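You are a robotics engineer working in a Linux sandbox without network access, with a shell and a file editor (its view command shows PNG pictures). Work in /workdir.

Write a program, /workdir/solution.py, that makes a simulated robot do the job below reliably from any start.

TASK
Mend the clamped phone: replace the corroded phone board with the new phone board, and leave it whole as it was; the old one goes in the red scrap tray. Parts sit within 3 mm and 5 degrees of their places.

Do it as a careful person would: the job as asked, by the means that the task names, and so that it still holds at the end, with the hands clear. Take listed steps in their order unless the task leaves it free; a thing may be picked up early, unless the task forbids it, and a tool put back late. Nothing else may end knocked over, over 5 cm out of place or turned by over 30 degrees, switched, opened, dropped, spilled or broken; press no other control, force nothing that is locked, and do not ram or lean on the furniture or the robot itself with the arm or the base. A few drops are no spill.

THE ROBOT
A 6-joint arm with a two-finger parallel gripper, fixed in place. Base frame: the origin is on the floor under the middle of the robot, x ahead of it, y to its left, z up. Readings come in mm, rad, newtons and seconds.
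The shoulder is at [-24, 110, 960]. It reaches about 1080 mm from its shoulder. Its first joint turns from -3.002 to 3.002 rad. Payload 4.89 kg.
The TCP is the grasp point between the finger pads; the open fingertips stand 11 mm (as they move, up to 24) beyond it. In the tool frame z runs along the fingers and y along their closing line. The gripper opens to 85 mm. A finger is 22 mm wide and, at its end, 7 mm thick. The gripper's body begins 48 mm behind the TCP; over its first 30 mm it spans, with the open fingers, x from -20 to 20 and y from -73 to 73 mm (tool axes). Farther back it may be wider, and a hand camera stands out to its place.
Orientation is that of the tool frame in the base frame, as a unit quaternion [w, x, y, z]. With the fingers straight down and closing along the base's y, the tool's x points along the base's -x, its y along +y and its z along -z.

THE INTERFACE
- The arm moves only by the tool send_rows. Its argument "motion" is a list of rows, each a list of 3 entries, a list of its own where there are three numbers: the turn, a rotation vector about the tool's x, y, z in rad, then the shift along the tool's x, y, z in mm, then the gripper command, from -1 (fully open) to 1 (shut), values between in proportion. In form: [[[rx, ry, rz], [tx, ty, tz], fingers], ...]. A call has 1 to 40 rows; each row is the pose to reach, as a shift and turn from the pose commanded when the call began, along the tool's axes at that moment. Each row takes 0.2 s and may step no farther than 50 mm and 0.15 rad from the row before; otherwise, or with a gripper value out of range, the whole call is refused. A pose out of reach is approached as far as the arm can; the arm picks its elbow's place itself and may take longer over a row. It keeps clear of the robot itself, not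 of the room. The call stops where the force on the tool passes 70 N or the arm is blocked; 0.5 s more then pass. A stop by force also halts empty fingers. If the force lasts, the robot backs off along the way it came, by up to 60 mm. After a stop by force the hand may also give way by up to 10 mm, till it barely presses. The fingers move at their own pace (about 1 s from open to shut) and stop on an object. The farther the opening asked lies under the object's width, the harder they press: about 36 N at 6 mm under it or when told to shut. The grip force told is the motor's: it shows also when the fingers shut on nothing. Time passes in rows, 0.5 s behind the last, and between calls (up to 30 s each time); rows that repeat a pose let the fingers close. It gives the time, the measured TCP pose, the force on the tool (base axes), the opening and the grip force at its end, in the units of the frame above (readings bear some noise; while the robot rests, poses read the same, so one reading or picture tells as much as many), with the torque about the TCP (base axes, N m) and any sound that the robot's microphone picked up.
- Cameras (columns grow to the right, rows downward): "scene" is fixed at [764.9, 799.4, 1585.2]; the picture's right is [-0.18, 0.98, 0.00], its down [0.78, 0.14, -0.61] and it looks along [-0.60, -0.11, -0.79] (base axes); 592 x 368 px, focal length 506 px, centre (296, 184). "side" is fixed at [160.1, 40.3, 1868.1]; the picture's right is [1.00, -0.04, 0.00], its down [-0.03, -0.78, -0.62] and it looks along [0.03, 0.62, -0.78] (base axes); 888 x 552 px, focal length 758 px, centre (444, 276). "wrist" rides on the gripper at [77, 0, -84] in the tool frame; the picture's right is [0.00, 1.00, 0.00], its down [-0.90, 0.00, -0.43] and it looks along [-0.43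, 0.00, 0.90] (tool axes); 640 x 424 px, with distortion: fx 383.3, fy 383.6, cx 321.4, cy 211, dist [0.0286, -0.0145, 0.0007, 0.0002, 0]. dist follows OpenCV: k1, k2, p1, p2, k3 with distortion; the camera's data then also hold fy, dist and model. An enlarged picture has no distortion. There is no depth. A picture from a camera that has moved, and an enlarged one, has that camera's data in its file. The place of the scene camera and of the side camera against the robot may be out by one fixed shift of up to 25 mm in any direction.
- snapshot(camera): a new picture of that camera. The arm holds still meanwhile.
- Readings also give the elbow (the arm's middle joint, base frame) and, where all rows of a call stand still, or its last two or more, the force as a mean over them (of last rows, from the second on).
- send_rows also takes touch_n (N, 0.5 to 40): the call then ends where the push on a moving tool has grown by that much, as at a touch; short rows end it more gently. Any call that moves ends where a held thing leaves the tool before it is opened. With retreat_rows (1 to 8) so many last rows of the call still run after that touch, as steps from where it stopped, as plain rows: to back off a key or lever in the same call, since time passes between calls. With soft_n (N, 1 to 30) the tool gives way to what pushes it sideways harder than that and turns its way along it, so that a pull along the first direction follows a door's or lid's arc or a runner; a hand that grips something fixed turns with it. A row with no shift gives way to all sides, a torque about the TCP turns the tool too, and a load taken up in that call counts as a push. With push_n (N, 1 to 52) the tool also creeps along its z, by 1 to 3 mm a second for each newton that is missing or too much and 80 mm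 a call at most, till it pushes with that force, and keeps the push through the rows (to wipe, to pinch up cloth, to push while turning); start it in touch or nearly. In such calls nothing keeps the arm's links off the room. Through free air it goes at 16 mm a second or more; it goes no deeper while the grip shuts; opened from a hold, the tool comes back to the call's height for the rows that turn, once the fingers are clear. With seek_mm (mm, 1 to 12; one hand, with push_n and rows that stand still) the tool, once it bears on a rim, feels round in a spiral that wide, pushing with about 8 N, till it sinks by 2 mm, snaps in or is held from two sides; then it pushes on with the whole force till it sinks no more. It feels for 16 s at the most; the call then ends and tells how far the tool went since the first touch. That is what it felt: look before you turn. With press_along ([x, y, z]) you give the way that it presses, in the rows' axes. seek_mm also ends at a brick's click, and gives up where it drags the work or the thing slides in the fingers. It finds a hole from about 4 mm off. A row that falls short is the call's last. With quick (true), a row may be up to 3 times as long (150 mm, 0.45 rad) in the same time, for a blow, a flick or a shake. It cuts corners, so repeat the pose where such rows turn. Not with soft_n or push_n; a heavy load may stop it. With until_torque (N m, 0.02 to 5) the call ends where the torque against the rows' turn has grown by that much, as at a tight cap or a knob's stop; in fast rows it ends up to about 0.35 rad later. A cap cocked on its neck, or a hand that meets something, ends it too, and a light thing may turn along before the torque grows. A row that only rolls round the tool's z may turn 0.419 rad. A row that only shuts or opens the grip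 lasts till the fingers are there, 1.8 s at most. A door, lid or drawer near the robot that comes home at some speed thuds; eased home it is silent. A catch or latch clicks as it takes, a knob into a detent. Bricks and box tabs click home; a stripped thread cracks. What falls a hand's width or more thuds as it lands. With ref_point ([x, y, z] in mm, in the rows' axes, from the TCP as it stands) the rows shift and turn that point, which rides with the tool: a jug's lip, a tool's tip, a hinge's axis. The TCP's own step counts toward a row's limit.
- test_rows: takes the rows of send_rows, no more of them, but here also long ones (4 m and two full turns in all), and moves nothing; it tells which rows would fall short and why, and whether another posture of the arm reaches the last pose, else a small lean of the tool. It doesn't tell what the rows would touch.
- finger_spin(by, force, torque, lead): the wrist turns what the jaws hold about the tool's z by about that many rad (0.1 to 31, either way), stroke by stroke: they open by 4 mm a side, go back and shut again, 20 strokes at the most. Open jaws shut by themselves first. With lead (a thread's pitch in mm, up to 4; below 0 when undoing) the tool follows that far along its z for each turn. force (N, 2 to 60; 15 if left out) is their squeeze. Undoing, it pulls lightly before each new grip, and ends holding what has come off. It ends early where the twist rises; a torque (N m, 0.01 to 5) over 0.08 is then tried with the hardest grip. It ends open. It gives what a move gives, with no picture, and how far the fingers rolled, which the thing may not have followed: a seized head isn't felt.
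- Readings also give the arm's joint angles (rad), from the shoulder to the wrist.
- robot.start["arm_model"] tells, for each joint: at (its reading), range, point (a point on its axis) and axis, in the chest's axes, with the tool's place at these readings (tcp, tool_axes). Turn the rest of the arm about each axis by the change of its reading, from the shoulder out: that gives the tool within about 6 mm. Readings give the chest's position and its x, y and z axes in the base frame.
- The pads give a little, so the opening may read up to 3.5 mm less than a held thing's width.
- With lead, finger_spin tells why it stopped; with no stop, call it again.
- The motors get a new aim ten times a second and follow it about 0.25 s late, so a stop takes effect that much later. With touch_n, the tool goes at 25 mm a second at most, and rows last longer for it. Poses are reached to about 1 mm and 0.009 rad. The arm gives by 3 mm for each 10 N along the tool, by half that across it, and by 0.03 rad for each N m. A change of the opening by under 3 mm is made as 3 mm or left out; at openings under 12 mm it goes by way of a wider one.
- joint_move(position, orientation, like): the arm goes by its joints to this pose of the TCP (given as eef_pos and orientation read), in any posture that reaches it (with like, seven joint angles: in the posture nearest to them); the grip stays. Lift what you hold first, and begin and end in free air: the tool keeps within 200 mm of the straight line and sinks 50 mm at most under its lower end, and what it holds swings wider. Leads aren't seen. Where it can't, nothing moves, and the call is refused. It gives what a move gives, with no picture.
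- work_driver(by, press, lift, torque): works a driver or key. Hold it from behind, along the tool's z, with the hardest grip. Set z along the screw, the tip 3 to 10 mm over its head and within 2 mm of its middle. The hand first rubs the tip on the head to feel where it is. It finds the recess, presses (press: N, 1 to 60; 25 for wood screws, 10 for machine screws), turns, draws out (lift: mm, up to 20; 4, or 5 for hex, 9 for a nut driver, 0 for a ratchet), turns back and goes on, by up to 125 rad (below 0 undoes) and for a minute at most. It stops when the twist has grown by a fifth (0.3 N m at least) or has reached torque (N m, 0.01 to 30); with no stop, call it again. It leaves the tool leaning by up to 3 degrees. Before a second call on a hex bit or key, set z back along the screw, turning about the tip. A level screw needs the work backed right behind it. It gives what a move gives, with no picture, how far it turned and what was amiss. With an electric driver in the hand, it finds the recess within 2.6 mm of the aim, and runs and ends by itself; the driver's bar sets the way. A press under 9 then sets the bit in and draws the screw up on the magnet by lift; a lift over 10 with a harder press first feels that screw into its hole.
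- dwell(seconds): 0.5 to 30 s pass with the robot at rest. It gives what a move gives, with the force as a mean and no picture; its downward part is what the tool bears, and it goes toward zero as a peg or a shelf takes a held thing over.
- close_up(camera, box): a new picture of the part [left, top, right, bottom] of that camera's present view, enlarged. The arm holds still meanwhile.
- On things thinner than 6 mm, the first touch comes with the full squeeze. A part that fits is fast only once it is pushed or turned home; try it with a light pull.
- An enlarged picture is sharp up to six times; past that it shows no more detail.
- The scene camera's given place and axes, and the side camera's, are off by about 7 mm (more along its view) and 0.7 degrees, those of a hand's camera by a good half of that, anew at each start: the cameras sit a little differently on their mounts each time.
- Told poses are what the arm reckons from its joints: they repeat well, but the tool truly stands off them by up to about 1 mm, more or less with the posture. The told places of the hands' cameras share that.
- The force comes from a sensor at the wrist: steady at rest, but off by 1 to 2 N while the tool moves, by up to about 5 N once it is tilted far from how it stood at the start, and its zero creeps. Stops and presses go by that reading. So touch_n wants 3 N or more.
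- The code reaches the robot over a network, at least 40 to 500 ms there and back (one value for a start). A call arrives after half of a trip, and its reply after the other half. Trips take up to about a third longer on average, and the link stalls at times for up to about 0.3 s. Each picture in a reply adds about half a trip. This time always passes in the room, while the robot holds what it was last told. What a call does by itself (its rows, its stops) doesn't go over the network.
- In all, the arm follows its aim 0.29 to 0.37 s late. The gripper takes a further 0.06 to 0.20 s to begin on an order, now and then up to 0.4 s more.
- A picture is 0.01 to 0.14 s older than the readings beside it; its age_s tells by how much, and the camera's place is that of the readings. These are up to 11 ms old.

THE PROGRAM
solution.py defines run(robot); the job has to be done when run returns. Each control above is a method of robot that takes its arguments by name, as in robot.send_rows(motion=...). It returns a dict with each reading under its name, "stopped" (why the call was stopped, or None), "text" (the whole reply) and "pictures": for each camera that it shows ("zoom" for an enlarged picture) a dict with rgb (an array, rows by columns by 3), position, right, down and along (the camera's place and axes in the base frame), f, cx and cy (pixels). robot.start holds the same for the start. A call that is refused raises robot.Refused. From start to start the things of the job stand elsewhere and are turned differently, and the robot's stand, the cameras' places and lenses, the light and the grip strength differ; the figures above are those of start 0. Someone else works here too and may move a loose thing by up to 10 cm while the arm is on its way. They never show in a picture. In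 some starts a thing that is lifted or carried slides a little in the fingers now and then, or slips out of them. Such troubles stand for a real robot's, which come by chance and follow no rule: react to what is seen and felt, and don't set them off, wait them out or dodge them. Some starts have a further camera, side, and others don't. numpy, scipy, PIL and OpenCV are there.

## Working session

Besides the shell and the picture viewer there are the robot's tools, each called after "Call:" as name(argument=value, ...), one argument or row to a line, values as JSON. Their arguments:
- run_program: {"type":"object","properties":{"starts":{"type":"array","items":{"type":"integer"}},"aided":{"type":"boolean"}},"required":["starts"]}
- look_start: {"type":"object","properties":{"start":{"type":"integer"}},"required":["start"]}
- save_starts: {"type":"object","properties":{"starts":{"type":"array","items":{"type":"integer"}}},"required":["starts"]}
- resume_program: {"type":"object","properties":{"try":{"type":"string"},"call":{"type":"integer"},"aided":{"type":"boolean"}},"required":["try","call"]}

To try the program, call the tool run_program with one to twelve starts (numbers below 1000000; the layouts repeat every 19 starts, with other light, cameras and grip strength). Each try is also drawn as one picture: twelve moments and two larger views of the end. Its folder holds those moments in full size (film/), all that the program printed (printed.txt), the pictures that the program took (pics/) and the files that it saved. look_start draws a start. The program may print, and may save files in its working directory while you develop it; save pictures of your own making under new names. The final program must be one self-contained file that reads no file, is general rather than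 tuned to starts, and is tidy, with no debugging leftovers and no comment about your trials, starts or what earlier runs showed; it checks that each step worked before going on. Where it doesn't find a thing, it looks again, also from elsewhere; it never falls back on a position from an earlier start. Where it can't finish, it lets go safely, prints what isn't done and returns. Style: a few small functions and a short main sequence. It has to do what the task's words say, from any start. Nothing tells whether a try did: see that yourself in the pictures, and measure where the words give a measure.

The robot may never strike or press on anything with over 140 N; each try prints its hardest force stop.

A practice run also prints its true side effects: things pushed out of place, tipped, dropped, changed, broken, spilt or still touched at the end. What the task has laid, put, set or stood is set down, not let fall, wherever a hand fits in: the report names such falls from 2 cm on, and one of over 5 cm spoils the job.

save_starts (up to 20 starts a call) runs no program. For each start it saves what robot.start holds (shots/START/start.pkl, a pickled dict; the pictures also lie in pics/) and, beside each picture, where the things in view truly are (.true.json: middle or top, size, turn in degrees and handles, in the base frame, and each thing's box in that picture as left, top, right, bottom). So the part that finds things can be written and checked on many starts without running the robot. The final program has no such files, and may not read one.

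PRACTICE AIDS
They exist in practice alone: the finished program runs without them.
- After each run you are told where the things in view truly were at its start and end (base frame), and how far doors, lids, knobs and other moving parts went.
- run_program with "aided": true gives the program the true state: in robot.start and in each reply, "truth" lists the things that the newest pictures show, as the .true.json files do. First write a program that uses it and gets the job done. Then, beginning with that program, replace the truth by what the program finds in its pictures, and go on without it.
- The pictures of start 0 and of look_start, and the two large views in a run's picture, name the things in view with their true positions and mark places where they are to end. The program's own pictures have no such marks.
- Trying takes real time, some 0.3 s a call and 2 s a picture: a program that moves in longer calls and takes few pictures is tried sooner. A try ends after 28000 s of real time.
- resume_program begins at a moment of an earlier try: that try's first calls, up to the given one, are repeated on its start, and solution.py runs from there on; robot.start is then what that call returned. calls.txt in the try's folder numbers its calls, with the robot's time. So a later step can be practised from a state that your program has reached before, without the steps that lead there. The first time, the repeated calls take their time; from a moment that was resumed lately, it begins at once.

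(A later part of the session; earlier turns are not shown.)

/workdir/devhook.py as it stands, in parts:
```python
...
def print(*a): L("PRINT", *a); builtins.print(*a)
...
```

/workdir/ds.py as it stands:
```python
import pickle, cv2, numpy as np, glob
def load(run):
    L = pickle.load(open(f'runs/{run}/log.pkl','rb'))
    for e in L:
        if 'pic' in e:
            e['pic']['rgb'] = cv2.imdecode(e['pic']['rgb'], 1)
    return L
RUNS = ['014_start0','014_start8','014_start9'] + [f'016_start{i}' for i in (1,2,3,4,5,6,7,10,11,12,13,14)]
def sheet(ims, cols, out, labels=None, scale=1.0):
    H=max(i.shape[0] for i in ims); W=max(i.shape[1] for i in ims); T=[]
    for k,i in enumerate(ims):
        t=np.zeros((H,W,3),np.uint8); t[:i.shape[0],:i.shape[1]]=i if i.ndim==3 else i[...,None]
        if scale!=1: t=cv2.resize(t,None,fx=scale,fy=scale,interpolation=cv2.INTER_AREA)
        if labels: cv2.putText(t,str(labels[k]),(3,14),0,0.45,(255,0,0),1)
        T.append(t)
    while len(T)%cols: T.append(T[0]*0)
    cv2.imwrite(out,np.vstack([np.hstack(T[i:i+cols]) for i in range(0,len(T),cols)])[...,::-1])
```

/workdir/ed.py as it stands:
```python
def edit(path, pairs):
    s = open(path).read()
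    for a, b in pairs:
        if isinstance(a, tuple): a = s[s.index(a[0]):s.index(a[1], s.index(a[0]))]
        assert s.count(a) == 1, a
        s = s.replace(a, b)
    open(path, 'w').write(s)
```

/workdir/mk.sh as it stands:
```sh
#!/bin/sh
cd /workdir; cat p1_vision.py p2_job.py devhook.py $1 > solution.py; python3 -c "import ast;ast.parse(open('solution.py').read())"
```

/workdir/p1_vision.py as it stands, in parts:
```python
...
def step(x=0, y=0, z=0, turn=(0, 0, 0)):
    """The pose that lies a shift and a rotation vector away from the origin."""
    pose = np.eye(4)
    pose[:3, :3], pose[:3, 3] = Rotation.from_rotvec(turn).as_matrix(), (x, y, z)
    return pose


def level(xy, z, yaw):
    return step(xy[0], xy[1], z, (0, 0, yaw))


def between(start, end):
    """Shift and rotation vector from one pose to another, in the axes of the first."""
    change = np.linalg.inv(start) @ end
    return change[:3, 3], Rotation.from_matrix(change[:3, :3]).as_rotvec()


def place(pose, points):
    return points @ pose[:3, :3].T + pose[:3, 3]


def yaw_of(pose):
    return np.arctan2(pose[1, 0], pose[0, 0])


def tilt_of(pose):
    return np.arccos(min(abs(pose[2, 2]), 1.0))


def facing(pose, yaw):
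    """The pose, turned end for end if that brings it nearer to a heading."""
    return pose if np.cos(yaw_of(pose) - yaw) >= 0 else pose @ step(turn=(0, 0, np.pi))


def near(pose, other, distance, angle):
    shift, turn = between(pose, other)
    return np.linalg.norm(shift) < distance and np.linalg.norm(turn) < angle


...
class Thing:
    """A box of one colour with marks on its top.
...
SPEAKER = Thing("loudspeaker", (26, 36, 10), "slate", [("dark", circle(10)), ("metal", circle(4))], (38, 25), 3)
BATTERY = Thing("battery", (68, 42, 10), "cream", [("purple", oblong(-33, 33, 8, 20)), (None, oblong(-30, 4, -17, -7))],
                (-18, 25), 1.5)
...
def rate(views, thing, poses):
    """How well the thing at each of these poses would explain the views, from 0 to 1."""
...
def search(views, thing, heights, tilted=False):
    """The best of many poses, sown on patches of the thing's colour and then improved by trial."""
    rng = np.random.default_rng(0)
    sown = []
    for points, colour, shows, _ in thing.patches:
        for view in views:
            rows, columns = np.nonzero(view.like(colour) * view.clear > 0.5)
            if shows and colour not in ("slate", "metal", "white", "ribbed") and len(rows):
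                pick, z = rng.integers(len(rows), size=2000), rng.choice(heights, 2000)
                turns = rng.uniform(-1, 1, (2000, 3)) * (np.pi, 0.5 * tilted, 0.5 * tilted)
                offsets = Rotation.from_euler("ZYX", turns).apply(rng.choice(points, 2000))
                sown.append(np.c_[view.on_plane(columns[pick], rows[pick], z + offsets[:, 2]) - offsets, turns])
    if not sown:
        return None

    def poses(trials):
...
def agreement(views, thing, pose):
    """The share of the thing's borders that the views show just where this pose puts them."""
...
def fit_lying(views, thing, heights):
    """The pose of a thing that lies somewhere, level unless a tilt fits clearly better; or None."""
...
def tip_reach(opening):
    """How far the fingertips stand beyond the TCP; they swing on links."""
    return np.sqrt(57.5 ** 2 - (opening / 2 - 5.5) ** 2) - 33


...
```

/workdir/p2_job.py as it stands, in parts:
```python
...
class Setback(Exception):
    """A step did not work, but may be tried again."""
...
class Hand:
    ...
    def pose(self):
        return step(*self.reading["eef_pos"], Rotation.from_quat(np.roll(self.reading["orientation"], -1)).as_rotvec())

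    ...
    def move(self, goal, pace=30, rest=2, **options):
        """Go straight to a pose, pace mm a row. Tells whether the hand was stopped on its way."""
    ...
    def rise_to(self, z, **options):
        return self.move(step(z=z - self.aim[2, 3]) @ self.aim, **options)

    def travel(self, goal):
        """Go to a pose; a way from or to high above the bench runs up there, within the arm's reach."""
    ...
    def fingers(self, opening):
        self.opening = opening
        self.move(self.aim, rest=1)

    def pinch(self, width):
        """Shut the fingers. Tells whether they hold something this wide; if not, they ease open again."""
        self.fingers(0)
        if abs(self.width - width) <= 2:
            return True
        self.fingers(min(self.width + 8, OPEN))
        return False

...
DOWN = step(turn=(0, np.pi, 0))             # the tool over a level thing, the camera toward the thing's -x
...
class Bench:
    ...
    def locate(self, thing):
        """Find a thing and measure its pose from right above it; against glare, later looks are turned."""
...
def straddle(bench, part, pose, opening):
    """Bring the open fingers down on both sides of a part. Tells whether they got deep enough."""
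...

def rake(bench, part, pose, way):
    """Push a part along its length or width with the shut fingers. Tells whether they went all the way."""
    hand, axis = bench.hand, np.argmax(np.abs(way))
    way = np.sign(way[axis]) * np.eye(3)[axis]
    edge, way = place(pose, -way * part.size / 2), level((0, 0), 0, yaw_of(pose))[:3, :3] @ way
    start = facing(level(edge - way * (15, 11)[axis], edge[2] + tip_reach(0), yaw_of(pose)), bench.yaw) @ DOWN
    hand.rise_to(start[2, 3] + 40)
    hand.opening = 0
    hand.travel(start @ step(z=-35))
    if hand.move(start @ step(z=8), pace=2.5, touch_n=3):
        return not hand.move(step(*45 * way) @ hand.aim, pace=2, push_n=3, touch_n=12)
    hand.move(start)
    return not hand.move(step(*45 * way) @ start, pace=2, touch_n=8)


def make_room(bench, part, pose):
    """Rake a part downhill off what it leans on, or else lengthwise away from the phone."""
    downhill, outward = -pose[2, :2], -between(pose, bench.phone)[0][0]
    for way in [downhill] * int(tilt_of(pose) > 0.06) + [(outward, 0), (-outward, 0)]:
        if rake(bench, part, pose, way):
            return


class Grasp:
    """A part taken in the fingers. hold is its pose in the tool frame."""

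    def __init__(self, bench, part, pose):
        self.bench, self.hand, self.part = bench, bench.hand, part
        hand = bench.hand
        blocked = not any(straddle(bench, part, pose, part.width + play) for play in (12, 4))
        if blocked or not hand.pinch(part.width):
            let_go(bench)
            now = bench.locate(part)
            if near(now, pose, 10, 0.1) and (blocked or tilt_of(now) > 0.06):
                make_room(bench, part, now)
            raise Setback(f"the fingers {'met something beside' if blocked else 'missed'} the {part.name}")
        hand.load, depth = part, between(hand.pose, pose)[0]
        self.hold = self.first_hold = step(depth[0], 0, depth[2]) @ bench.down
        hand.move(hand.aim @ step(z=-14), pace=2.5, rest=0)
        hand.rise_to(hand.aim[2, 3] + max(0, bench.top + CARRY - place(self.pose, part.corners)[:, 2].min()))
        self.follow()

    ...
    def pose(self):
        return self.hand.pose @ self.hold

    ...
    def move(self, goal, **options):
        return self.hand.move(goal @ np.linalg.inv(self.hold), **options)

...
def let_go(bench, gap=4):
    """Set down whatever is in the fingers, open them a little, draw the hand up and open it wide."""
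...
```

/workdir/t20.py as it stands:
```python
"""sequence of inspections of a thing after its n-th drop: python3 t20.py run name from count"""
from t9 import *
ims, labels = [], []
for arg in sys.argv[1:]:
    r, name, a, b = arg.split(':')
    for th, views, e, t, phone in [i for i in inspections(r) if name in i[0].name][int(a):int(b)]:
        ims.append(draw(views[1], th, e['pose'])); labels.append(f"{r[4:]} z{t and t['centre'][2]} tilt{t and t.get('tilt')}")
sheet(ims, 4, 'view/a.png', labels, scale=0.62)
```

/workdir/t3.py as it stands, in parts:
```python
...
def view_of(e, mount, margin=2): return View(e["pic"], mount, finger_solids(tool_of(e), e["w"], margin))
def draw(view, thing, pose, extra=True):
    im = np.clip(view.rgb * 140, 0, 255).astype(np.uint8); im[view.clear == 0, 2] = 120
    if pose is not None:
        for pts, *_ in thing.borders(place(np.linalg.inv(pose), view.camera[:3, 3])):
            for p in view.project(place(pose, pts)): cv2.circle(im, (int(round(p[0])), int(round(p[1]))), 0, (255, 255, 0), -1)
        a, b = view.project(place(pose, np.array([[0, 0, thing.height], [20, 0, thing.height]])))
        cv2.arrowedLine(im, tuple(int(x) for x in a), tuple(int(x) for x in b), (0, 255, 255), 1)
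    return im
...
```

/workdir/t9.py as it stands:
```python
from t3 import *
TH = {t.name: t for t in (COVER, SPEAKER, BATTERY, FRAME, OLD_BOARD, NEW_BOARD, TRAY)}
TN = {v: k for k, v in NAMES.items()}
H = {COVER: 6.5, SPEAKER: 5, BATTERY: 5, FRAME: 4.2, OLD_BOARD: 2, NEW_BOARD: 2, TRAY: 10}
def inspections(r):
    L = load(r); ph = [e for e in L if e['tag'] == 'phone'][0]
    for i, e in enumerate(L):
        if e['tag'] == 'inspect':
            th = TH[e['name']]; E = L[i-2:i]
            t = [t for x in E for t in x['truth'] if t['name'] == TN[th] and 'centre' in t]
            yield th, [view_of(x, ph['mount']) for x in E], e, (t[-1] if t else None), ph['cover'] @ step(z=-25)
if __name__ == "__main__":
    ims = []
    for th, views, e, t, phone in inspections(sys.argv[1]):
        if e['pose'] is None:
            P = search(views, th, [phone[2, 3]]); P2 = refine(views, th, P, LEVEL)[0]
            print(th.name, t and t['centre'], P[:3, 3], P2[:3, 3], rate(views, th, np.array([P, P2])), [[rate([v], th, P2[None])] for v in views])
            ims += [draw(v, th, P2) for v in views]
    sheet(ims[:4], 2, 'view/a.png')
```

View /workdir/runs/030_start59/film.png

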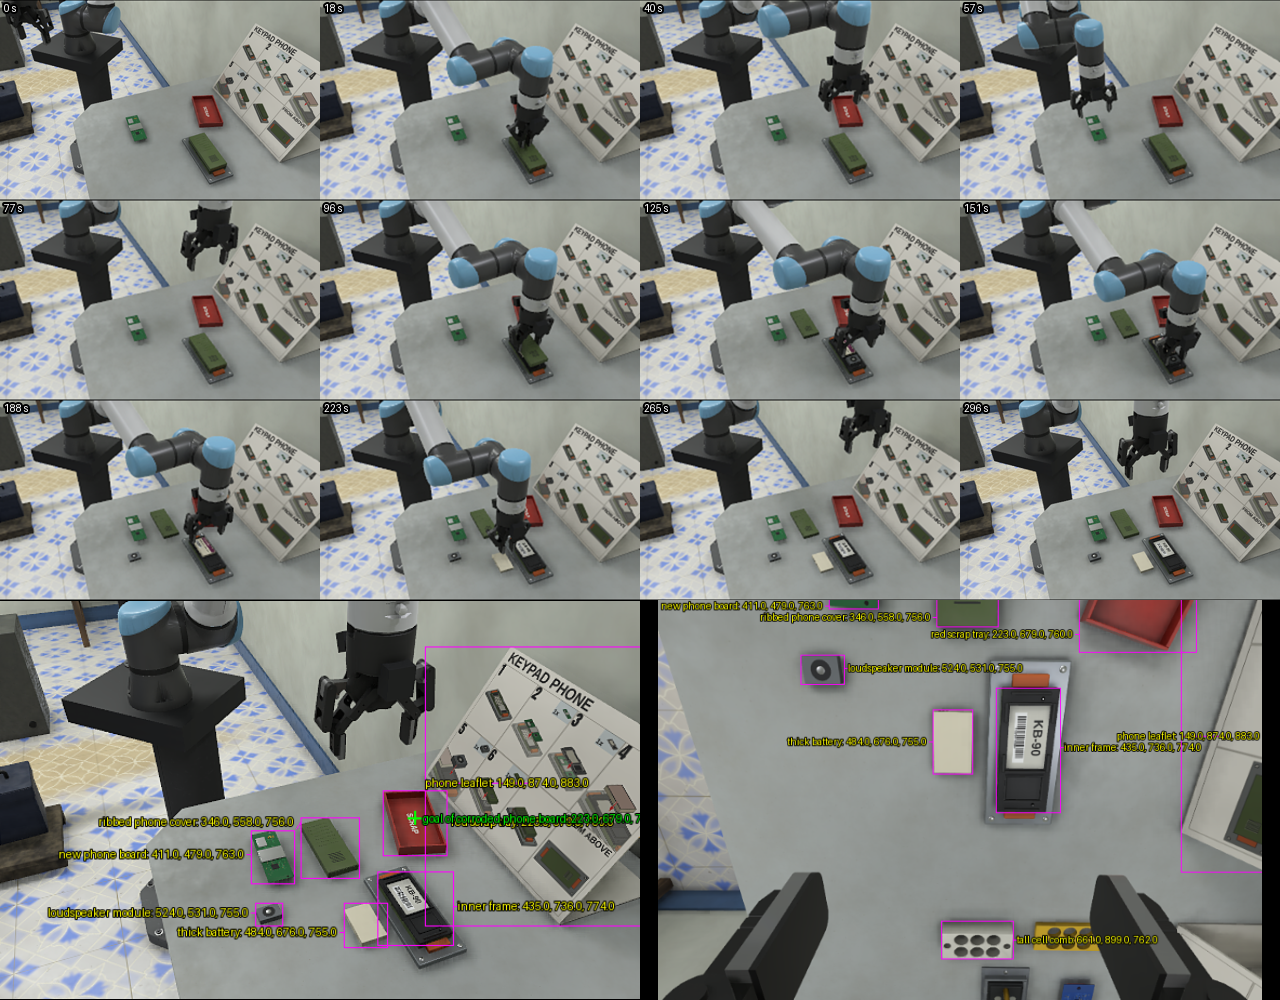

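```bash
cd /workdir && python3 - <<'EOF'
import os, re
n = 0
for r in sorted(os.listdir('runs')):
    p = f'runs/{r}/log.txt'
    if not os.path.exists(p): continue
    n += 1
    L = open(p).read().split('\n')
    for i, l in enumerate(L):
        if 'slipped' in l:
            nxt = [x for x in L[i:] if x.startswith('INSPECT')][:1]
            print(r, l[20:], '|', L[i-1][6:50], '|', nxt and nxt[0].split('|')[-1], 'OK' if any('is mended' in x for x in L) else 'FAIL')
print(n)
from collections import Counter
C = Counter()
for r in sorted(os.listdir('runs')):
    p = f'runs/{r}/log.txt'
    if not os.path.exists(p): continue
    L = open(p).read().split('\n')
    for i, l in enumerate(L):
        if l.startswith('DROP'):
            nxt = [x for x in L[i:] if x.startswith('INSPECT')][:1]
            t = int(re.search(r'tilt(\d+)', nxt[0]).group(1)) if nxt and re.search(r'tilt(\d+)', nxt[0]) else -1
            C[(l.split(' True')[0].split(' False')[0], 'flat' if t < 3 else 'tilt' if t < 60 else 'side' if t < 120 else 'flip')] += 1
for k in sorted(C): print(k, C[k])
EOF
OMP_NUM_THREADS=1 python3 t20.py "030_start27:new board:2:10" "030_start57:new board:2:10" "030_start61:inner frame:5:9"
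```

```text
020_start18 the corroded board slipped from the fingers. | t=341.4 attempt/carry                        |  true [534. 400. 756.] y15.0 tilt5 OK
021_start8 the cover slipped from the fingers. | t=517.6 attempt/insert/carry                 |  true [468.  567.  749.5] y45.0 tilt0 OK
022_start12 the battery slipped from the fingers. | t=464.5 attempt/rise_to                      |  true [472. 542. 750.] y45.0 tilt0 OK
025_start19 the corroded board slipped from the fingers. | t=396.4 attempt/carry                        |  true [ 93. 694. 754.] y63.0 tilt0 OK
027_start40 the battery slipped from the fingers. | t=208.9 take_off/attempt                     |  true [422. 724. 776.] y45.0 tilt0 OK
028_start47 the battery slipped from the fingers. | t=223.1 attempt/set_down/carry               |  true [413. 707. 778.] y44.0 tilt5 OK
028_start49 the battery slipped from the fingers. | t=208.6 attempt/set_down/carry               |  true [316. 688. 776.] y44.0 tilt0 OK
030_start59 the battery slipped from the fingers. | t=223.1 set_down/carry                       |  true [484. 676. 750.] y44.0 tilt180 FAIL
107
('DROP battery', 'flat') 14
('DROP battery', 'flip') 1
('DROP corroded board', 'flat') 3
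('DROP corroded board', 'tilt') 13
('DROP cover', 'flat') 8
('DROP cover', 'tilt') 2
('DROP in carry [-0.21, -0.09, -0.03] stopped in row 6: the held thing left the tool; the commanded pose is now the measured one t since grasp 6.8', 'flat') 1
('DROP in carry stopped in row 12: the force on the tool passed its limit at 76 N (the readings are from after the stop); the commanded pose is now the measured one t since grasp 8.2', 'flat') 1
('DROP inner frame', 'flat') 8
('DROP inner frame', 'tilt') 10
('DROP loudspeaker', 'flat') 5
('DROP loudspeaker', 'flip') 2
('DROP loudspeaker', 'tilt') 1
('DROP new board', 'flat') 5
('DROP new board', 'tilt') 11
```

View /workdir/view/a.png

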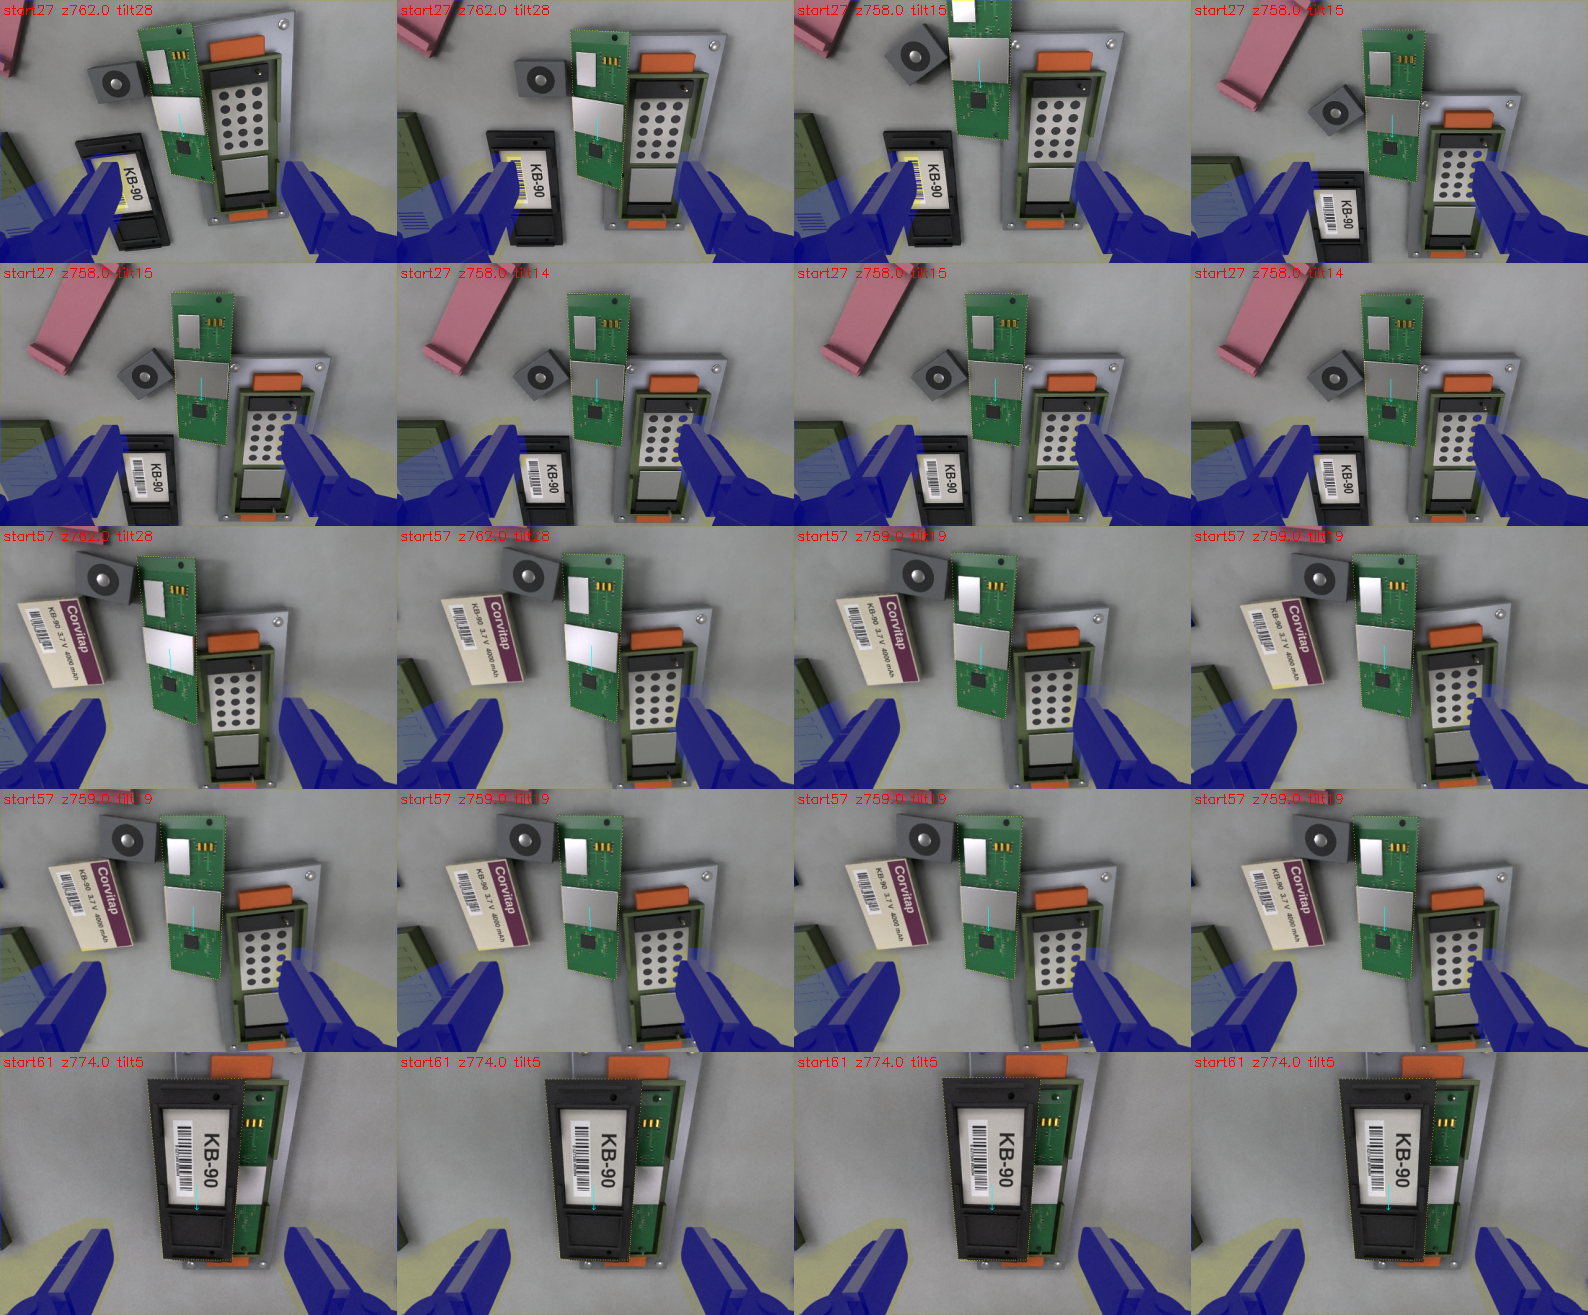

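```bash
cd /workdir && for r in 030_start27:"new board" 030_start57:"new board" 030_start61:"inner frame True"; do echo == $r; awk -v k="DROP ${r#*:}" 'index($0,k){f=1} f' runs/${r%%:*}/log.txt | grep -v "look_from\|rate \|let_go" | sed 's/T=\[[^]]*\]//; s/  */ /g' | cut -c1-170 | sed -n '14,44p'; done
```

```text
== 030_start27:new board
 243 t=439.8 make_room/rake/travel p=[351.7 630.3 830.1] F=[0.2, -0.1, -0.1] w=0.0 
 244 t=444.7 make_room/rake p=[352.1 630.5 788. ] F=[0.3, -0.1, 0.7] w=0.0 {'touch_n': 3} stopped in row 20: the force on the tool changed by as much 
 245 t=446.3 make_room/rake p=[354. 629.1 788.3] F=[-1.6, 1.3, -0.2] w=0.0 {'push_n': 3, 'touch_n': 12} stopped in row 5: the force on the tool changed by as much a 
 246 t=448.0 make_room/rake/rise_to p=[354.1 628.9 824.8] F=[-0.2, -0.4, -0.6] w=0.0 
 247 t=449.8 make_room/rake/travel p=[427.7 663.8 819.5] F=[-0.2, -0.4, 0.2] w=0.0 
 248 t=454.6 make_room/rake p=[427.7 663. 778.2] F=[0.3, 0.1, 0.6] w=0.0 {'touch_n': 3} stopped in row 20: the force on the tool changed by as much 
 249 t=460.5 make_room/rake p=[396.1 631.9 778.1] F=[1.3, 1.1, 2.7] w=0.0 {'push_n': 3, 'touch_n': 12} 
PRINT Trying again: the fingers met something beside the new board.
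INSPECT new board [351.55 571.67 755.28] ypr[45.07 -0.01 14.04] | true [352. 572. 756.] y45.0 tilt15
INSPECT new board [351.37 571.46 756.19] ypr[45.04 0.3 14.61] | true [352. 572. 756.] y45.0 tilt15
 259 t=477.3 straddle/travel p=[360.4 562.8 803.2] F=[-0.8, 0.2, 0.2] w=56.0 
 260 t=479.6 straddle p=[357.4 566.4 787.2] F=[-0.4, 0.3, 1.3] w=56.0 {'touch_n': 4} stopped in row 8: the force on the tool changed by as much a 
 261 t=481.0 straddle p=[357.6 565.4 789.1] F=[-0.5, 0.3, 0.8] w=56.0 
 262 t=482.5 straddle/travel p=[360.6 563.3 803. ] F=[-0.6, 0.0, 0.4] w=48.0 
 263 t=484.7 straddle p=[356.9 565.4 787.8] F=[-1.4, 0.1, 1.1] w=48.0 {'touch_n': 4} stopped in row 8: the force on the tool changed by as much a 
 264 t=486.1 straddle p=[357. 565.3 787.8] F=[-0.9, 0.0, 1.0] w=48.0 
INSPECT new board [350.79 571.17 756.87] ypr[45.02 0.57 15.07] | true [352. 573. 756.] y45.0 tilt15
 270 t=494.7 make_room/rake/rise_to p=[354.8 575. 826.6] F=[0.0, -0.2, -0.1] w=85.2 
 271 t=496.4 make_room/rake/travel p=[328. 594.2 822.4] F=[0.0, -0.1, -0.1] w=0.0 
 272 t=499.9 make_room/rake p=[328.2 594.1 794. ] F=[0.1, -0.1, 0.1] w=0.0 {'touch_n': 3} stopped in row 14: the force on the tool changed by as much 
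 273 t=505.7 make_room/rake p=[360. 562. 781.2] F=[-0.7, 0.7, 2.1] w=0.0 {'push_n': 3, 'touch_n': 12} 
PRINT Trying again: the fingers met something beside the new board.
INSPECT new board [351.35 570.94 756.27] ypr[44.88 0.2 14.78] | true [353. 572. 756.] y45.0 tilt14
 279 t=514.9 straddle/travel p=[359.9 562.3 802.7] F=[-0.9, 0.1, 0.6] w=56.0 
 280 t=517.1 straddle p=[357.3 565.4 787.4] F=[-0.7, -0.1, 0.8] w=56.0 {'touch_n': 4} stopped in row 8: the force on the tool changed by as much a 
 281 t=518.5 straddle p=[357.2 564.8 789. ] F=[-0.3, -0.1, 0.6] w=56.0 
 282 t=520.0 straddle/travel p=[360.6 561.7 803.5] F=[-0.7, -0.1, 0.3] w=48.0 
 283 t=522.3 straddle p=[356.9 564.9 787.8] F=[-0.9, 0.3, 1.3] w=48.0 {'touch_n': 4} stopped in row 8: the force on the tool changed by as much a 
 284 t=523.9 straddle p=[357. 564.9 787.8] F=[-1.0, -0.1, 0.9] w=48.0 
INSPECT new board [351.25 571.28 756.09] ypr[44.97 0. 14.51] | true [353. 572. 756.] y45.0 tilt15
 290 t=532.7 make_room/rake/rise_to p=[354.9 574.5 825.4] F=[-0.1, 0.0, 0.3] w=84.8 
== 030_start57:new board
 224 t=415.8 make_room/rake/travel p=[292.9 784.3 829.4] F=[-0.2, 0.0, 0.5] w=0.0 
 225 t=419.9 make_room/rake p=[292.9 784.4 794.3] F=[-0.2, 1.0, 1.3] w=0.0 {'touch_n': 3} stopped in row 17: the force on the tool changed by as much 
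 226 t=425.7 make_room/rake p=[322.5 749.6 783.3] F=[0.1, 1.8, 3.0] w=0.0 {'push_n': 3, 'touch_n': 12} 
PRINT Trying again: the fingers met something beside the new board.
INSPECT new board [315.8 757.81 757.8 ] ypr[37.97 0.37 19.98] | true [315. 756. 757.] y38.0 tilt19
 232 t=434.4 straddle/travel p=[326.1 745.3 802.5] F=[-1.0, 1.5, 1.6] w=56.4 
 233 t=437.1 straddle p=[320.9 752.3 780.1] F=[-0.6, 1.2, 2.7] w=56.4 {'touch_n': 4} stopped in row 10: the force on the tool changed by as much 
 234 t=438.5 straddle p=[321.2 751.2 781.8] F=[-0.7, 1.7, 1.4] w=56.4 
 235 t=439.9 straddle/travel p=[326. 744.4 803.7] F=[-1.3, 1.2, 1.1] w=48.4 
 236 t=442.9 straddle p=[320.9 751.4 781.2] F=[-1.2, 1.5, 1.9] w=48.4 {'touch_n': 4} stopped in row 11: the force on the tool changed by as much 
 237 t=444.3 straddle p=[320.9 751.4 781.3] F=[-1.0, 1.6, 2.2] w=48.4 
INSPECT new board [315.79 757.97 757.53] ypr[37.93 0.22 19.94] | true [315. 756. 757.] y38.0 tilt19
 243 t=453.1 make_room/rake/rise_to p=[319.7 761.2 829.2] F=[0.1, 0.6, 0.5] w=85.2 
 244 t=455.3 make_room/rake/travel p=[296.8 782.7 823.9] F=[-0.1, 0.4, 0.4] w=0.0 
 245 t=459.0 make_room/rake p=[296.7 782.9 794.1] F=[-0.6, 1.4, 0.8] w=0.0 {'touch_n': 3} stopped in row 15: the force on the tool changed by as much 
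 246 t=464.9 make_room/rake p=[324.6 747.5 782.4] F=[0.7, 0.3, 2.0] w=0.0 {'push_n': 3, 'touch_n': 12} 
PRINT Trying again: the fingers met something beside the new board.
INSPECT new board [316.09 757.48 757.47] ypr[38.25 0.29 19.42] | true [315. 756. 757.] y38.0 tilt19
 252 t=473.7 straddle/travel p=[325.7 744.7 802.9] F=[-0.8, 1.8, 1.8] w=56.0 
 253 t=476.5 straddle p=[320.3 751.2 779.7] F=[-0.8, 1.2, 2.6] w=56.0 {'touch_n': 4} stopped in row 11: the force on the tool changed by as much 
 254 t=477.9 straddle p=[320.8 750.3 781.3] F=[-1.4, 1.8, 0.7] w=56.0 
 255 t=479.3 straddle/travel p=[325.8 744.2 803.2] F=[-0.7, 1.6, 1.0] w=48.0 
 256 t=482.1 straddle p=[321.7 750.7 781.5] F=[-0.8, 0.8, 2.1] w=48.0 {'touch_n': 4} stopped in row 11: the force on the tool changed by as much 
 257 t=483.5 straddle p=[321.7 750.8 781.5] F=[-1.2, 1.2, 1.7] w=48.0 
INSPECT new board [316.11 757.39 757.49] ypr[38.33 0.28 19.52] | true [315. 756. 757.] y38.0 tilt19
 263 t=492.7 make_room/rake/rise_to p=[320. 761.3 829. ] F=[-0.1, 0.6, 1.0] w=85.2 
 264 t=494.3 make_room/rake/travel p=[296.5 782.4 824. ] F=[0.4, 1.0, 0.8] w=0.0 
 265 t=498.0 make_room/rake p=[296.5 782.4 794.1] F=[0.2, 1.1, 1.0] w=0.0 {'touch_n': 3} stopped in row 15: the force on the tool changed by as much 
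 266 t=503.8 make_room/rake p=[323.7 747. 782.4] F=[-0.6, 0.9, 2.1] w=0.0 {'push_n': 3, 'touch_n': 12} 
PRINT Trying again: the fingers met something beside the new board.
INSPECT new board [316.13 757.34 757.42] ypr[38.45 0.29 19.44] | true [315. 756. 757.] y38.0 tilt19
== 030_start61:inner frame True
 263 t=479.4 straddle/travel p=[347.7 823.6 815.3] F=[-0.3, 0.3, 0.2] w=68.2 
 264 t=482.6 straddle p=[347.6 823.2 788.3] F=[-0.1, -0.4, 1.1] w=68.2 {'touch_n': 4} stopped in row 13: the force on the tool changed by as much 
 265 t=484.1 straddle p=[347.6 823.2 790.5] F=[-0.2, -0.1, 0.3] w=68.2 
 266 t=486.4 pinch/fingers p=[347.4 823.2 792. ] F=[-0.3, -0.7, 2.4] w=53.5 
 267 t=487.8 pinch/fingers p=[347.5 823.4 791.1] F=[-0.4, 0.0, 0.2] w=61.6 
INSPECT inner frame [346.94 823.18 769.47] ypr[45.29 0. 0. ] | true [347. 823. 769.8] y45.0 tilt5
PRINT Trying again: the fingers missed the inner frame.
INSPECT inner frame [346.89 823.33 769.16] ypr[45.29 0. 0. ] | true [347. 823. 769.8] y45.0 tilt5
 278 t=502.8 straddle/travel p=[347.2 823.8 815.1] F=[-0.6, -0.3, 0.5] w=68.2 
 279 t=506.1 straddle p=[347.3 823.6 788.4] F=[-0.5, -0.2, 1.5] w=68.2 {'touch_n': 4} stopped in row 13: the force on the tool changed by as much 
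 280 t=507.5 straddle p=[346.9 823.6 790.6] F=[-0.6, -0.1, 0.2] w=68.2 
 281 t=509.8 pinch/fingers p=[347.1 823.9 792.2] F=[-0.5, -0.9, 4.4] w=53.5 
 282 t=511.2 pinch/fingers p=[347.2 823.8 790.6] F=[-0.4, 0.0, 0.3] w=61.6 
INSPECT inner frame [346.63 823.66 769.32] ypr[45.54 0. 0. ] | true [347. 823. 769.8] y46.0 tilt5
PRINT Trying again: the fingers missed the inner frame.
INSPECT inner frame [346.71 823.6 769.53] ypr[45.53 0. 0. ] | true [347. 823. 769.8] y46.0 tilt5
 293 t=526.3 straddle/travel p=[346.2 823.5 815.6] F=[-0.6, 0.2, 0.3] w=68.2 
 294 t=529.8 straddle p=[346.2 823.8 788.1] F=[-0.1, -0.2, 1.4] w=68.2 {'touch_n': 4} stopped in row 13: the force on the tool changed by as much 
 295 t=531.1 straddle p=[346.2 823.9 790. ] F=[-0.2, -0.2, 0.4] w=68.2 
 296 t=533.0 pinch/fingers p=[346. 824.4 792. ] F=[-0.4, -0.9, 3.9] w=53.5 
 297 t=534.8 pinch/fingers p=[346.1 824.3 791.9] F=[-0.1, 0.2, 0.0] w=61.6 
INSPECT inner frame [345.92 824.28 769.43] ypr[45.82 0. 0. ] | true [346. 824. 770.8] y46.0 tilt4
PRINT Trying again: the fingers missed the inner frame.
INSPECT inner frame [345.75 824.32 769.48] ypr[45.81 0. 0. ] | true [346. 824. 770.8] y46.0 tilt4
 308 t=550.4 straddle/travel p=[346. 824.3 815.5] F=[-0.4, -0.2, 0.8] w=68.2 
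 309 t=553.6 straddle p=[345.7 824.1 788.2] F=[0.1, 0.1, 1.6] w=68.2 {'touch_n': 4} stopped in row 13: the force on the tool changed by as much 
 310 t=555.1 straddle p=[345.9 824. 790.3] F=[-0.4, -0.3, 0.5] w=68.2 
 311 t=556.9 pinch/fingers p=[345.7 824.5 792.1] F=[-0.2, 0.7, 2.2] w=53.5 
 312 t=558.7 pinch/fingers p=[345.7 824.4 792.2] F=[-0.2, 0.0, 0.5] w=61.6 
INSPECT inner frame [345.69 824.45 769.54] ypr[46.01 0. 0. ] | true [346. 824. 770.8] y46.0 tilt4
PRINT Trying again: the fingers missed the inner frame.
```

```bash
cd /workdir && python3 - <<'EOF'
from ed import edit
edit('p2_job.py', [
(('        blocked = not any(straddle', '        hand.load, depth = part'),
'''        blocked = not any(straddle(bench, part, pose, part.width + play) for play in (12, 4))
        if blocked or not hand.pinch(part.width):
            make_room(bench, part, pose)
            raise Setback(f"the fingers {'met something beside' if blocked else 'missed'} the {part.name}")
'''),
('if abs(self.width - width) <= 2:', 'if -3.5 < self.width - width < 2:'),
(('def rake(', 'class Grasp'),
'''def rake(bench, part, pose, way):
    """Push a part along its length or width with the shut fingers."""
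    hand, axis = bench.hand, np.argmax(np.abs(way))
    way = np.sign(way[axis]) * np.eye(3)[axis]
    edge, way = place(pose, -way * part.size / 2), level((0, 0), 0, yaw_of(pose))[:3, :3] @ way
    start = facing(level(edge - way * (15, 11)[axis], edge[2] + tip_reach(0), yaw_of(pose)), bench.yaw) @ DOWN
    hand.rise_to(start[2, 3] + 40)
    hand.opening = 0
    hand.travel(start @ step(z=-35))
    if hand.move(start @ step(z=8), pace=2.5, touch_n=3):
        hand.move(step(*45 * way) @ hand.aim, pace=2, push_n=3, touch_n=12)
    else:
        hand.move(start)
        hand.move(step(*45 * way) @ start, pace=2, touch_n=8)


def make_room(bench, part, pose):
    """Till a part is seen to lie elsewhere, rake it downhill off what it leans on, then lengthwise."""
    downhill, outward = -pose[2, :2], -between(pose, bench.phone)[0][0]
    for way in [downhill] * int(tilt_of(pose) > 0.06) + [(outward, 0), (-outward, 0)]:
        let_go(bench)
        now = bench.locate(part)
        if not near(now, pose, 10, 0.1):
            return
        rake(bench, part, now, way)


'''),
])
EOF
grep -l "tilt1[78][0-9]" runs/*/log.txt; cat t3.py | head -40
```

```text
runs/024_start26/log.txt
runs/024_start29/log.txt
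runs/024_start31/log.txt
runs/030_start59/log.txt
from p1_vision import *
from ds import *
import pickle, time, sys
np.set_printoptions(precision=2, suppress=True, linewidth=220)
def tool_of(e):
    q = e["q"]; return step(*e["p"], Rotation.from_quat([q[1], q[2], q[3], q[0]]).as_rotvec())
def view_of(e, mount, margin=2): return View(e["pic"], mount, finger_solids(tool_of(e), e["w"], margin))
def draw(view, thing, pose, extra=True):
    im = np.clip(view.rgb * 140, 0, 255).astype(np.uint8); im[view.clear == 0, 2] = 120
    if pose is not None:
        for pts, *_ in thing.borders(place(np.linalg.inv(pose), view.camera[:3, 3])):
            for p in view.project(place(pose, pts)): cv2.circle(im, (int(round(p[0])), int(round(p[1]))), 0, (255, 255, 0), -1)
        a, b = view.project(place(pose, np.array([[0, 0, thing.height], [20, 0, thing.height]])))
        cv2.arrowedLine(im, tuple(int(x) for x in a), tuple(int(x) for x in b), (0, 255, 255), 1)
    return im
NAMES = {"ribbed phone cover": COVER, "loudspeaker module": SPEAKER, "thick battery": BATTERY, "inner frame": FRAME, "corroded phone board": OLD_BOARD, "new phone board": NEW_BOARD, "red scrap tray": TRAY}
RUNS += [f"017_start{i}" for i in (15, 16, 17, 18)]
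if __name__ == "__main__":
    CAL = {}; ims = []
    for r in RUNS:
        L = load(r); t0 = time.time()
        c = [t for t in L[2]["truth"] if "cover" in t["name"]][0]
        z = [e for e in L if e["tag"] == "topz"][0]["z"]
        hv = view_of(L[1], np.eye(4), 5); P0 = search([hv], COVER, [775], True); s0 = rate([hv], COVER, P0[None])
        views = [view_of(e, np.eye(4), 5) for e in L if e["tag"] == "cal"] + [view_of(L[2], np.eye(4), 5)]
        P = search(views[:1], COVER, [775], True); P[2, 3] = z - 12.3
        P, mount = refine(views, COVER, P, FLAT, MOUNT, (32, 24, 16, 8, 4, 2, 2))
        CAL[r] = (mount, P)
        print(r, "high", P0[:2, 3] - c["centre"][:2], round(np.degrees(yaw_of(P0))), s0, "cal", P[:2, 3] - c["centre"][:2], round(np.degrees(yaw_of(P)), 2), mount[:3, 3], np.degrees(Rotation.from_matrix(mount[:3, :3]).as_rotvec()), np.array([rate([v], COVER, P[None])[0] for v in views]), round(time.time() - t0, 1))
        ims.append(draw(views[1 + len(ims) % 3], COVER, P))
    pickle.dump(CAL, open("cal2.pkl", "wb"))
    sheet(ims[:9], 3, "view/a.png")
```

```bash
cd /workdir && cat > t21.py <<'EOF'
from t9 import *
BACK = {SPEAKER: Thing("back", (26, 36, 10), "slate"), BATTERY: Thing("back", (68, 42, 10), "cream")}
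ims, labels = [], []
for r in "024_start26 024_start29 024_start31 030_start59".split():
    for th, views, e, t, phone in inspections(r):
        if t and (t.get('tilt') or 0) > 150:
            ims += [draw(v, th, None) for v in views]; labels += [r + th.name] * 2; print(r, th.name, t['centre'], t['yaw'], t['tilt'], e['guess'][:3, 3]); break
sheet(ims, 3, 'view/a.png', labels, scale=0.85)
EOF
OMP_NUM_THREADS=1 python3 t21.py
```

```text
024_start26 battery [303.0, 752.0, 755.0] 5.0 180 [270.   809.2  750.63]
024_start29 loudspeaker [417.0, 791.0, 755.0] -155.0 180 [331.6  788.8  750.34]
024_start31 loudspeaker [395.0, 726.0, 755.0] 135.0 180 [359.3  705.6  750.43]
030_start59 battery [484.0, 676.0, 755.0] 44.0 180 [472.6  682.7  750.05]
```

View /workdir/view/a.png

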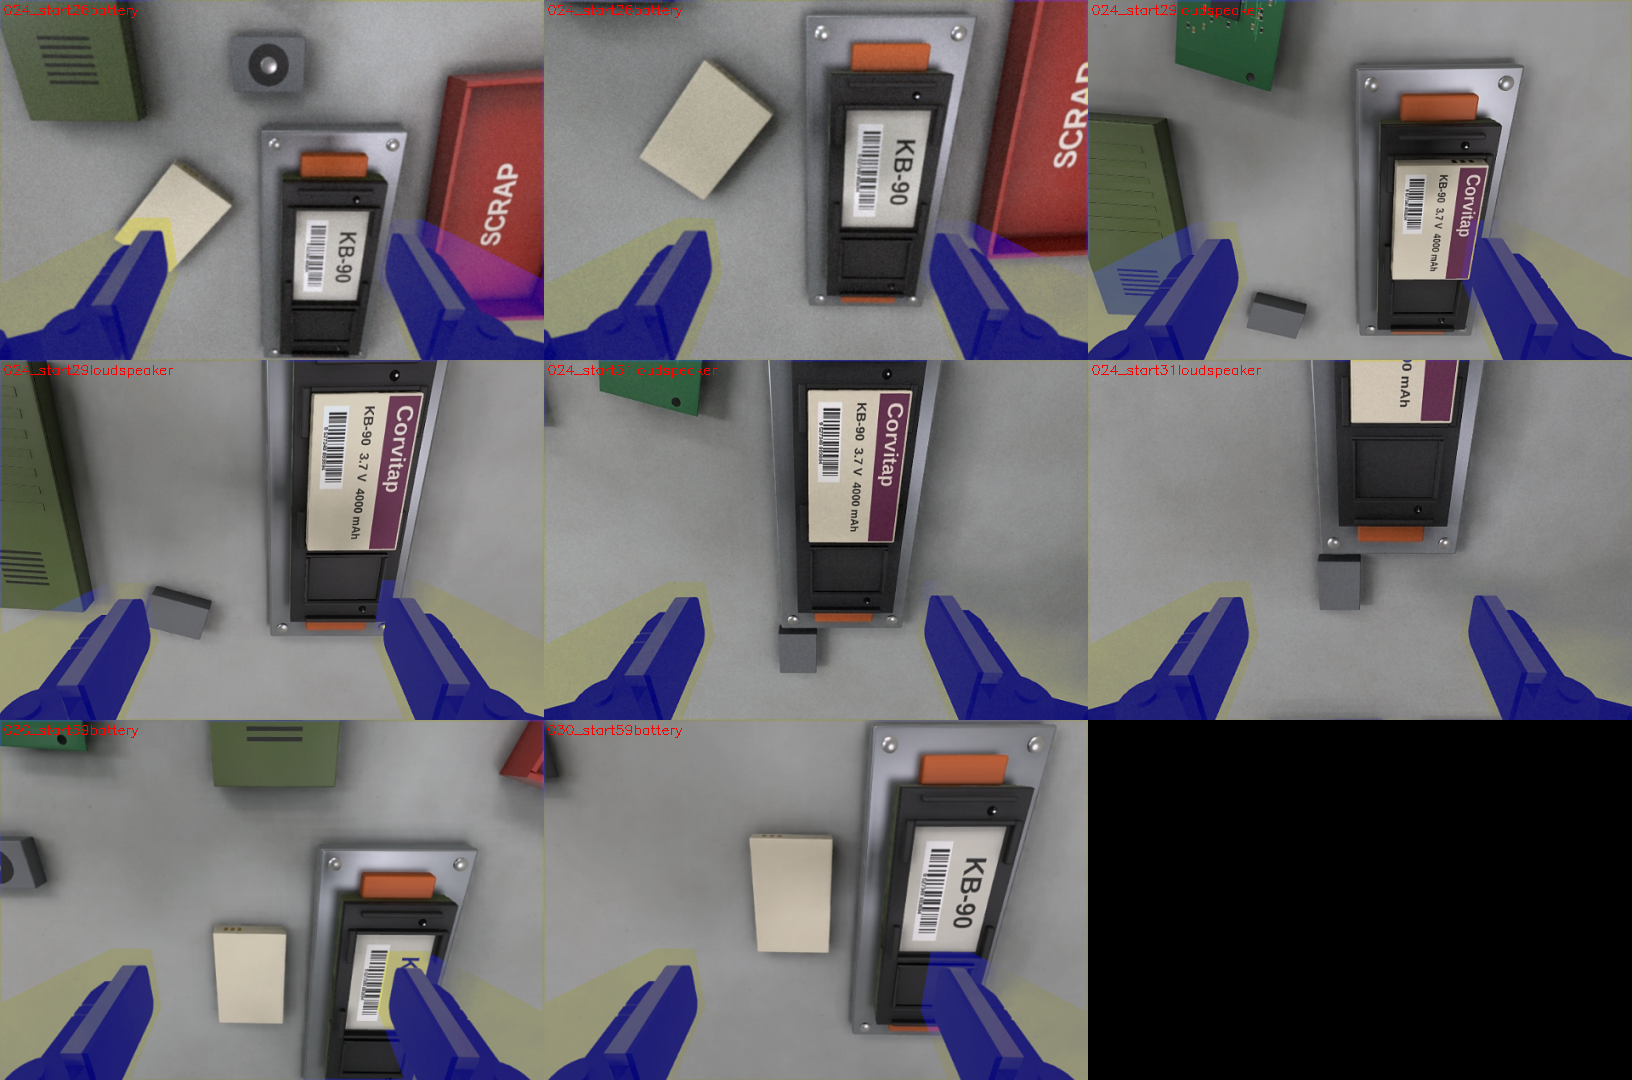

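```bash
cd /workdir && python3 - <<'EOF'
from ed import edit
edit('p1_vision.py', [
('''            if shows and colour not in ("slate", "metal", "white", "ribbed") and len(rows):''',
 '''            if shows and len(rows) and not (thing.marks and colour in ("slate", "metal", "white", "ribbed")):'''),
])
EOF
cat > t21.py <<'EOF'
from t9 import *
BACK = {SPEAKER: Thing("back", (26, 36, 10), "slate"), BATTERY: Thing("back", (68, 42, 10), "cream")}
ims, labels = [], []
for r in "024_start26 024_start29 024_start31 030_start59".split():
    for th, views, e, t, phone in inspections(r):
        if t and (t.get('tilt') or 0) > 150:
            b = BACK[th]; P = fit_lying(views, b, phone[2, 3] + np.r_[np.arange(0, 40, 4), [0] * 5])
            print(r, th.name, t['centre'], t['yaw'], None if P is None else (P[:3, 3], np.degrees(Rotation.from_matrix(P[:3, :3]).as_euler('ZYX')), rate(views, b, P[None]), agreement(views, b, P)))
            ims += [draw(views[1], b, P)]; labels += [r + th.name]
            L = load(r); ph = [x for x in L if x['tag'] == 'phone'][0]; i = [k for k, x in enumerate(L) if x['tag'] == 'inspect' and x['pose'] is None][0]
            O = [x for x in L[i:] if 'overlook' in x['tag']]
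            for k in range(0, len(O) - 1, 2):
                V = [view_of(x, ph['mount']) for x in O[k:k + 2]]; P = fit_lying(V, b, phone[2, 3] + np.arange(0, 40, 4))
                print('    high', None if P is None else (P[:3, 3], rate(V, b, P[None]), round(agreement(V, b, P), 2)))
            break
sheet(ims, 2, 'view/a.png', labels, scale=0.85)
EOF
OMP_NUM_THREADS=1 python3 t21.py
```

```text
024_start26 battery [303.0, 752.0, 755.0] 5.0 (array([302.59, 750.99, 750.22]), array([-175.66,    0.  ,    0.  ]), array([0.67]), np.float64(0.7088956060785647))
    high (array([304.17, 751.64, 746.73]), array([0.49]), np.float64(0.82))
    high (array([302.69, 750.69, 753.96]), array([0.39]), np.float64(0.84))
    high None
    high (array([302.87, 751.85, 747.54]), array([0.51]), np.float64(0.9))
    high (array([301.69, 750.16, 750.34]), array([0.5]), np.float64(0.88))
    high (array([303.56, 751.37, 752.12]), array([0.49]), np.float64(0.6))
    high None
    high (array([304.6 , 751.75, 745.8 ]), array([0.45]), np.float64(0.8))
024_start29 loudspeaker [417.0, 791.0, 755.0] -155.0 (array([418.02, 791.88, 749.76]), array([-155.05,    0.  ,    0.  ]), array([0.78]), np.float64(0.6603921364994012))
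    high (array([ 545.64, 1031.72,  758.36]), array([0.65]), np.float64(0.69))
    high (array([ 557.05, 1045.32,  746.46]), array([0.71]), np.float64(0.54))
    high (array([418.63, 791.31, 749.35]), array([0.75]), np.float64(0.82))
    high (array([ 554.43, 1040.48,  748.7 ]), array([0.67]), np.float64(0.67))
    high (array([ 539.93, 1029.31,  749.02]), array([0.89]), np.float64(0.58))
    high (array([418.48, 792.04, 751.55]), array([0.74]), np.float64(0.92))
    high None
    high (array([ 554.73, 1040.7 ,  748.39]), array([0.67]), np.float64(0.7))
024_start31 loudspeaker [395.0, 726.0, 755.0] 135.0 (array([397.85, 726.68, 748.09]), array([-45.24,   0.  ,   0.  ]), array([0.78]), np.float64(0.698929654126506))
    high (array([553.28, 900.07, 749.01]), array([0.63]), np.float64(0.6))
    high (array([554.81, 903.45, 744.97]), array([0.61]), np.float64(0.59))
    high (array([399.13, 728.67, 745.13]), array([0.76]), np.float64(0.81))
    high (array([551.75, 898.47, 750.95]), array([0.69]), np.float64(0.71))
    high (array([397.79, 726.  , 748.3 ]), array([0.72]), np.float64(0.79))
    high (array([395.36, 726.13, 748.95]), array([0.64]), np.float64(0.74))
    high None
    high (array([395.82, 724.53, 753.76]), array([0.72]), np.float64(0.82))
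030_start59 battery [484.0, 676.0, 755.0] 44.0 (array([484.84, 676.85, 749.08]), array([-135.77,    0.  ,    0.  ]), array([0.68]), np.float64(0.8714414619508601))
    high (array([485.99, 677.58, 746.98]), array([0.59]), np.float64(0.8))
    high None
    high (array([482.5 , 673.56, 753.2 ]), array([0.63]), np.float64(0.77))
    high (array([486.15, 678.06, 744.67]), array([0.59]), np.float64(0.86))
    high (array([487.85, 676.49, 747.2 ]), array([0.51]), np.float64(0.7))
    high (array([487.43, 675.11, 752.04]), array([0.54]), np.float64(0.76))
    high None
    high (array([486.5 , 677.96, 745.56]), array([0.58]), np.float64(0.82))
```

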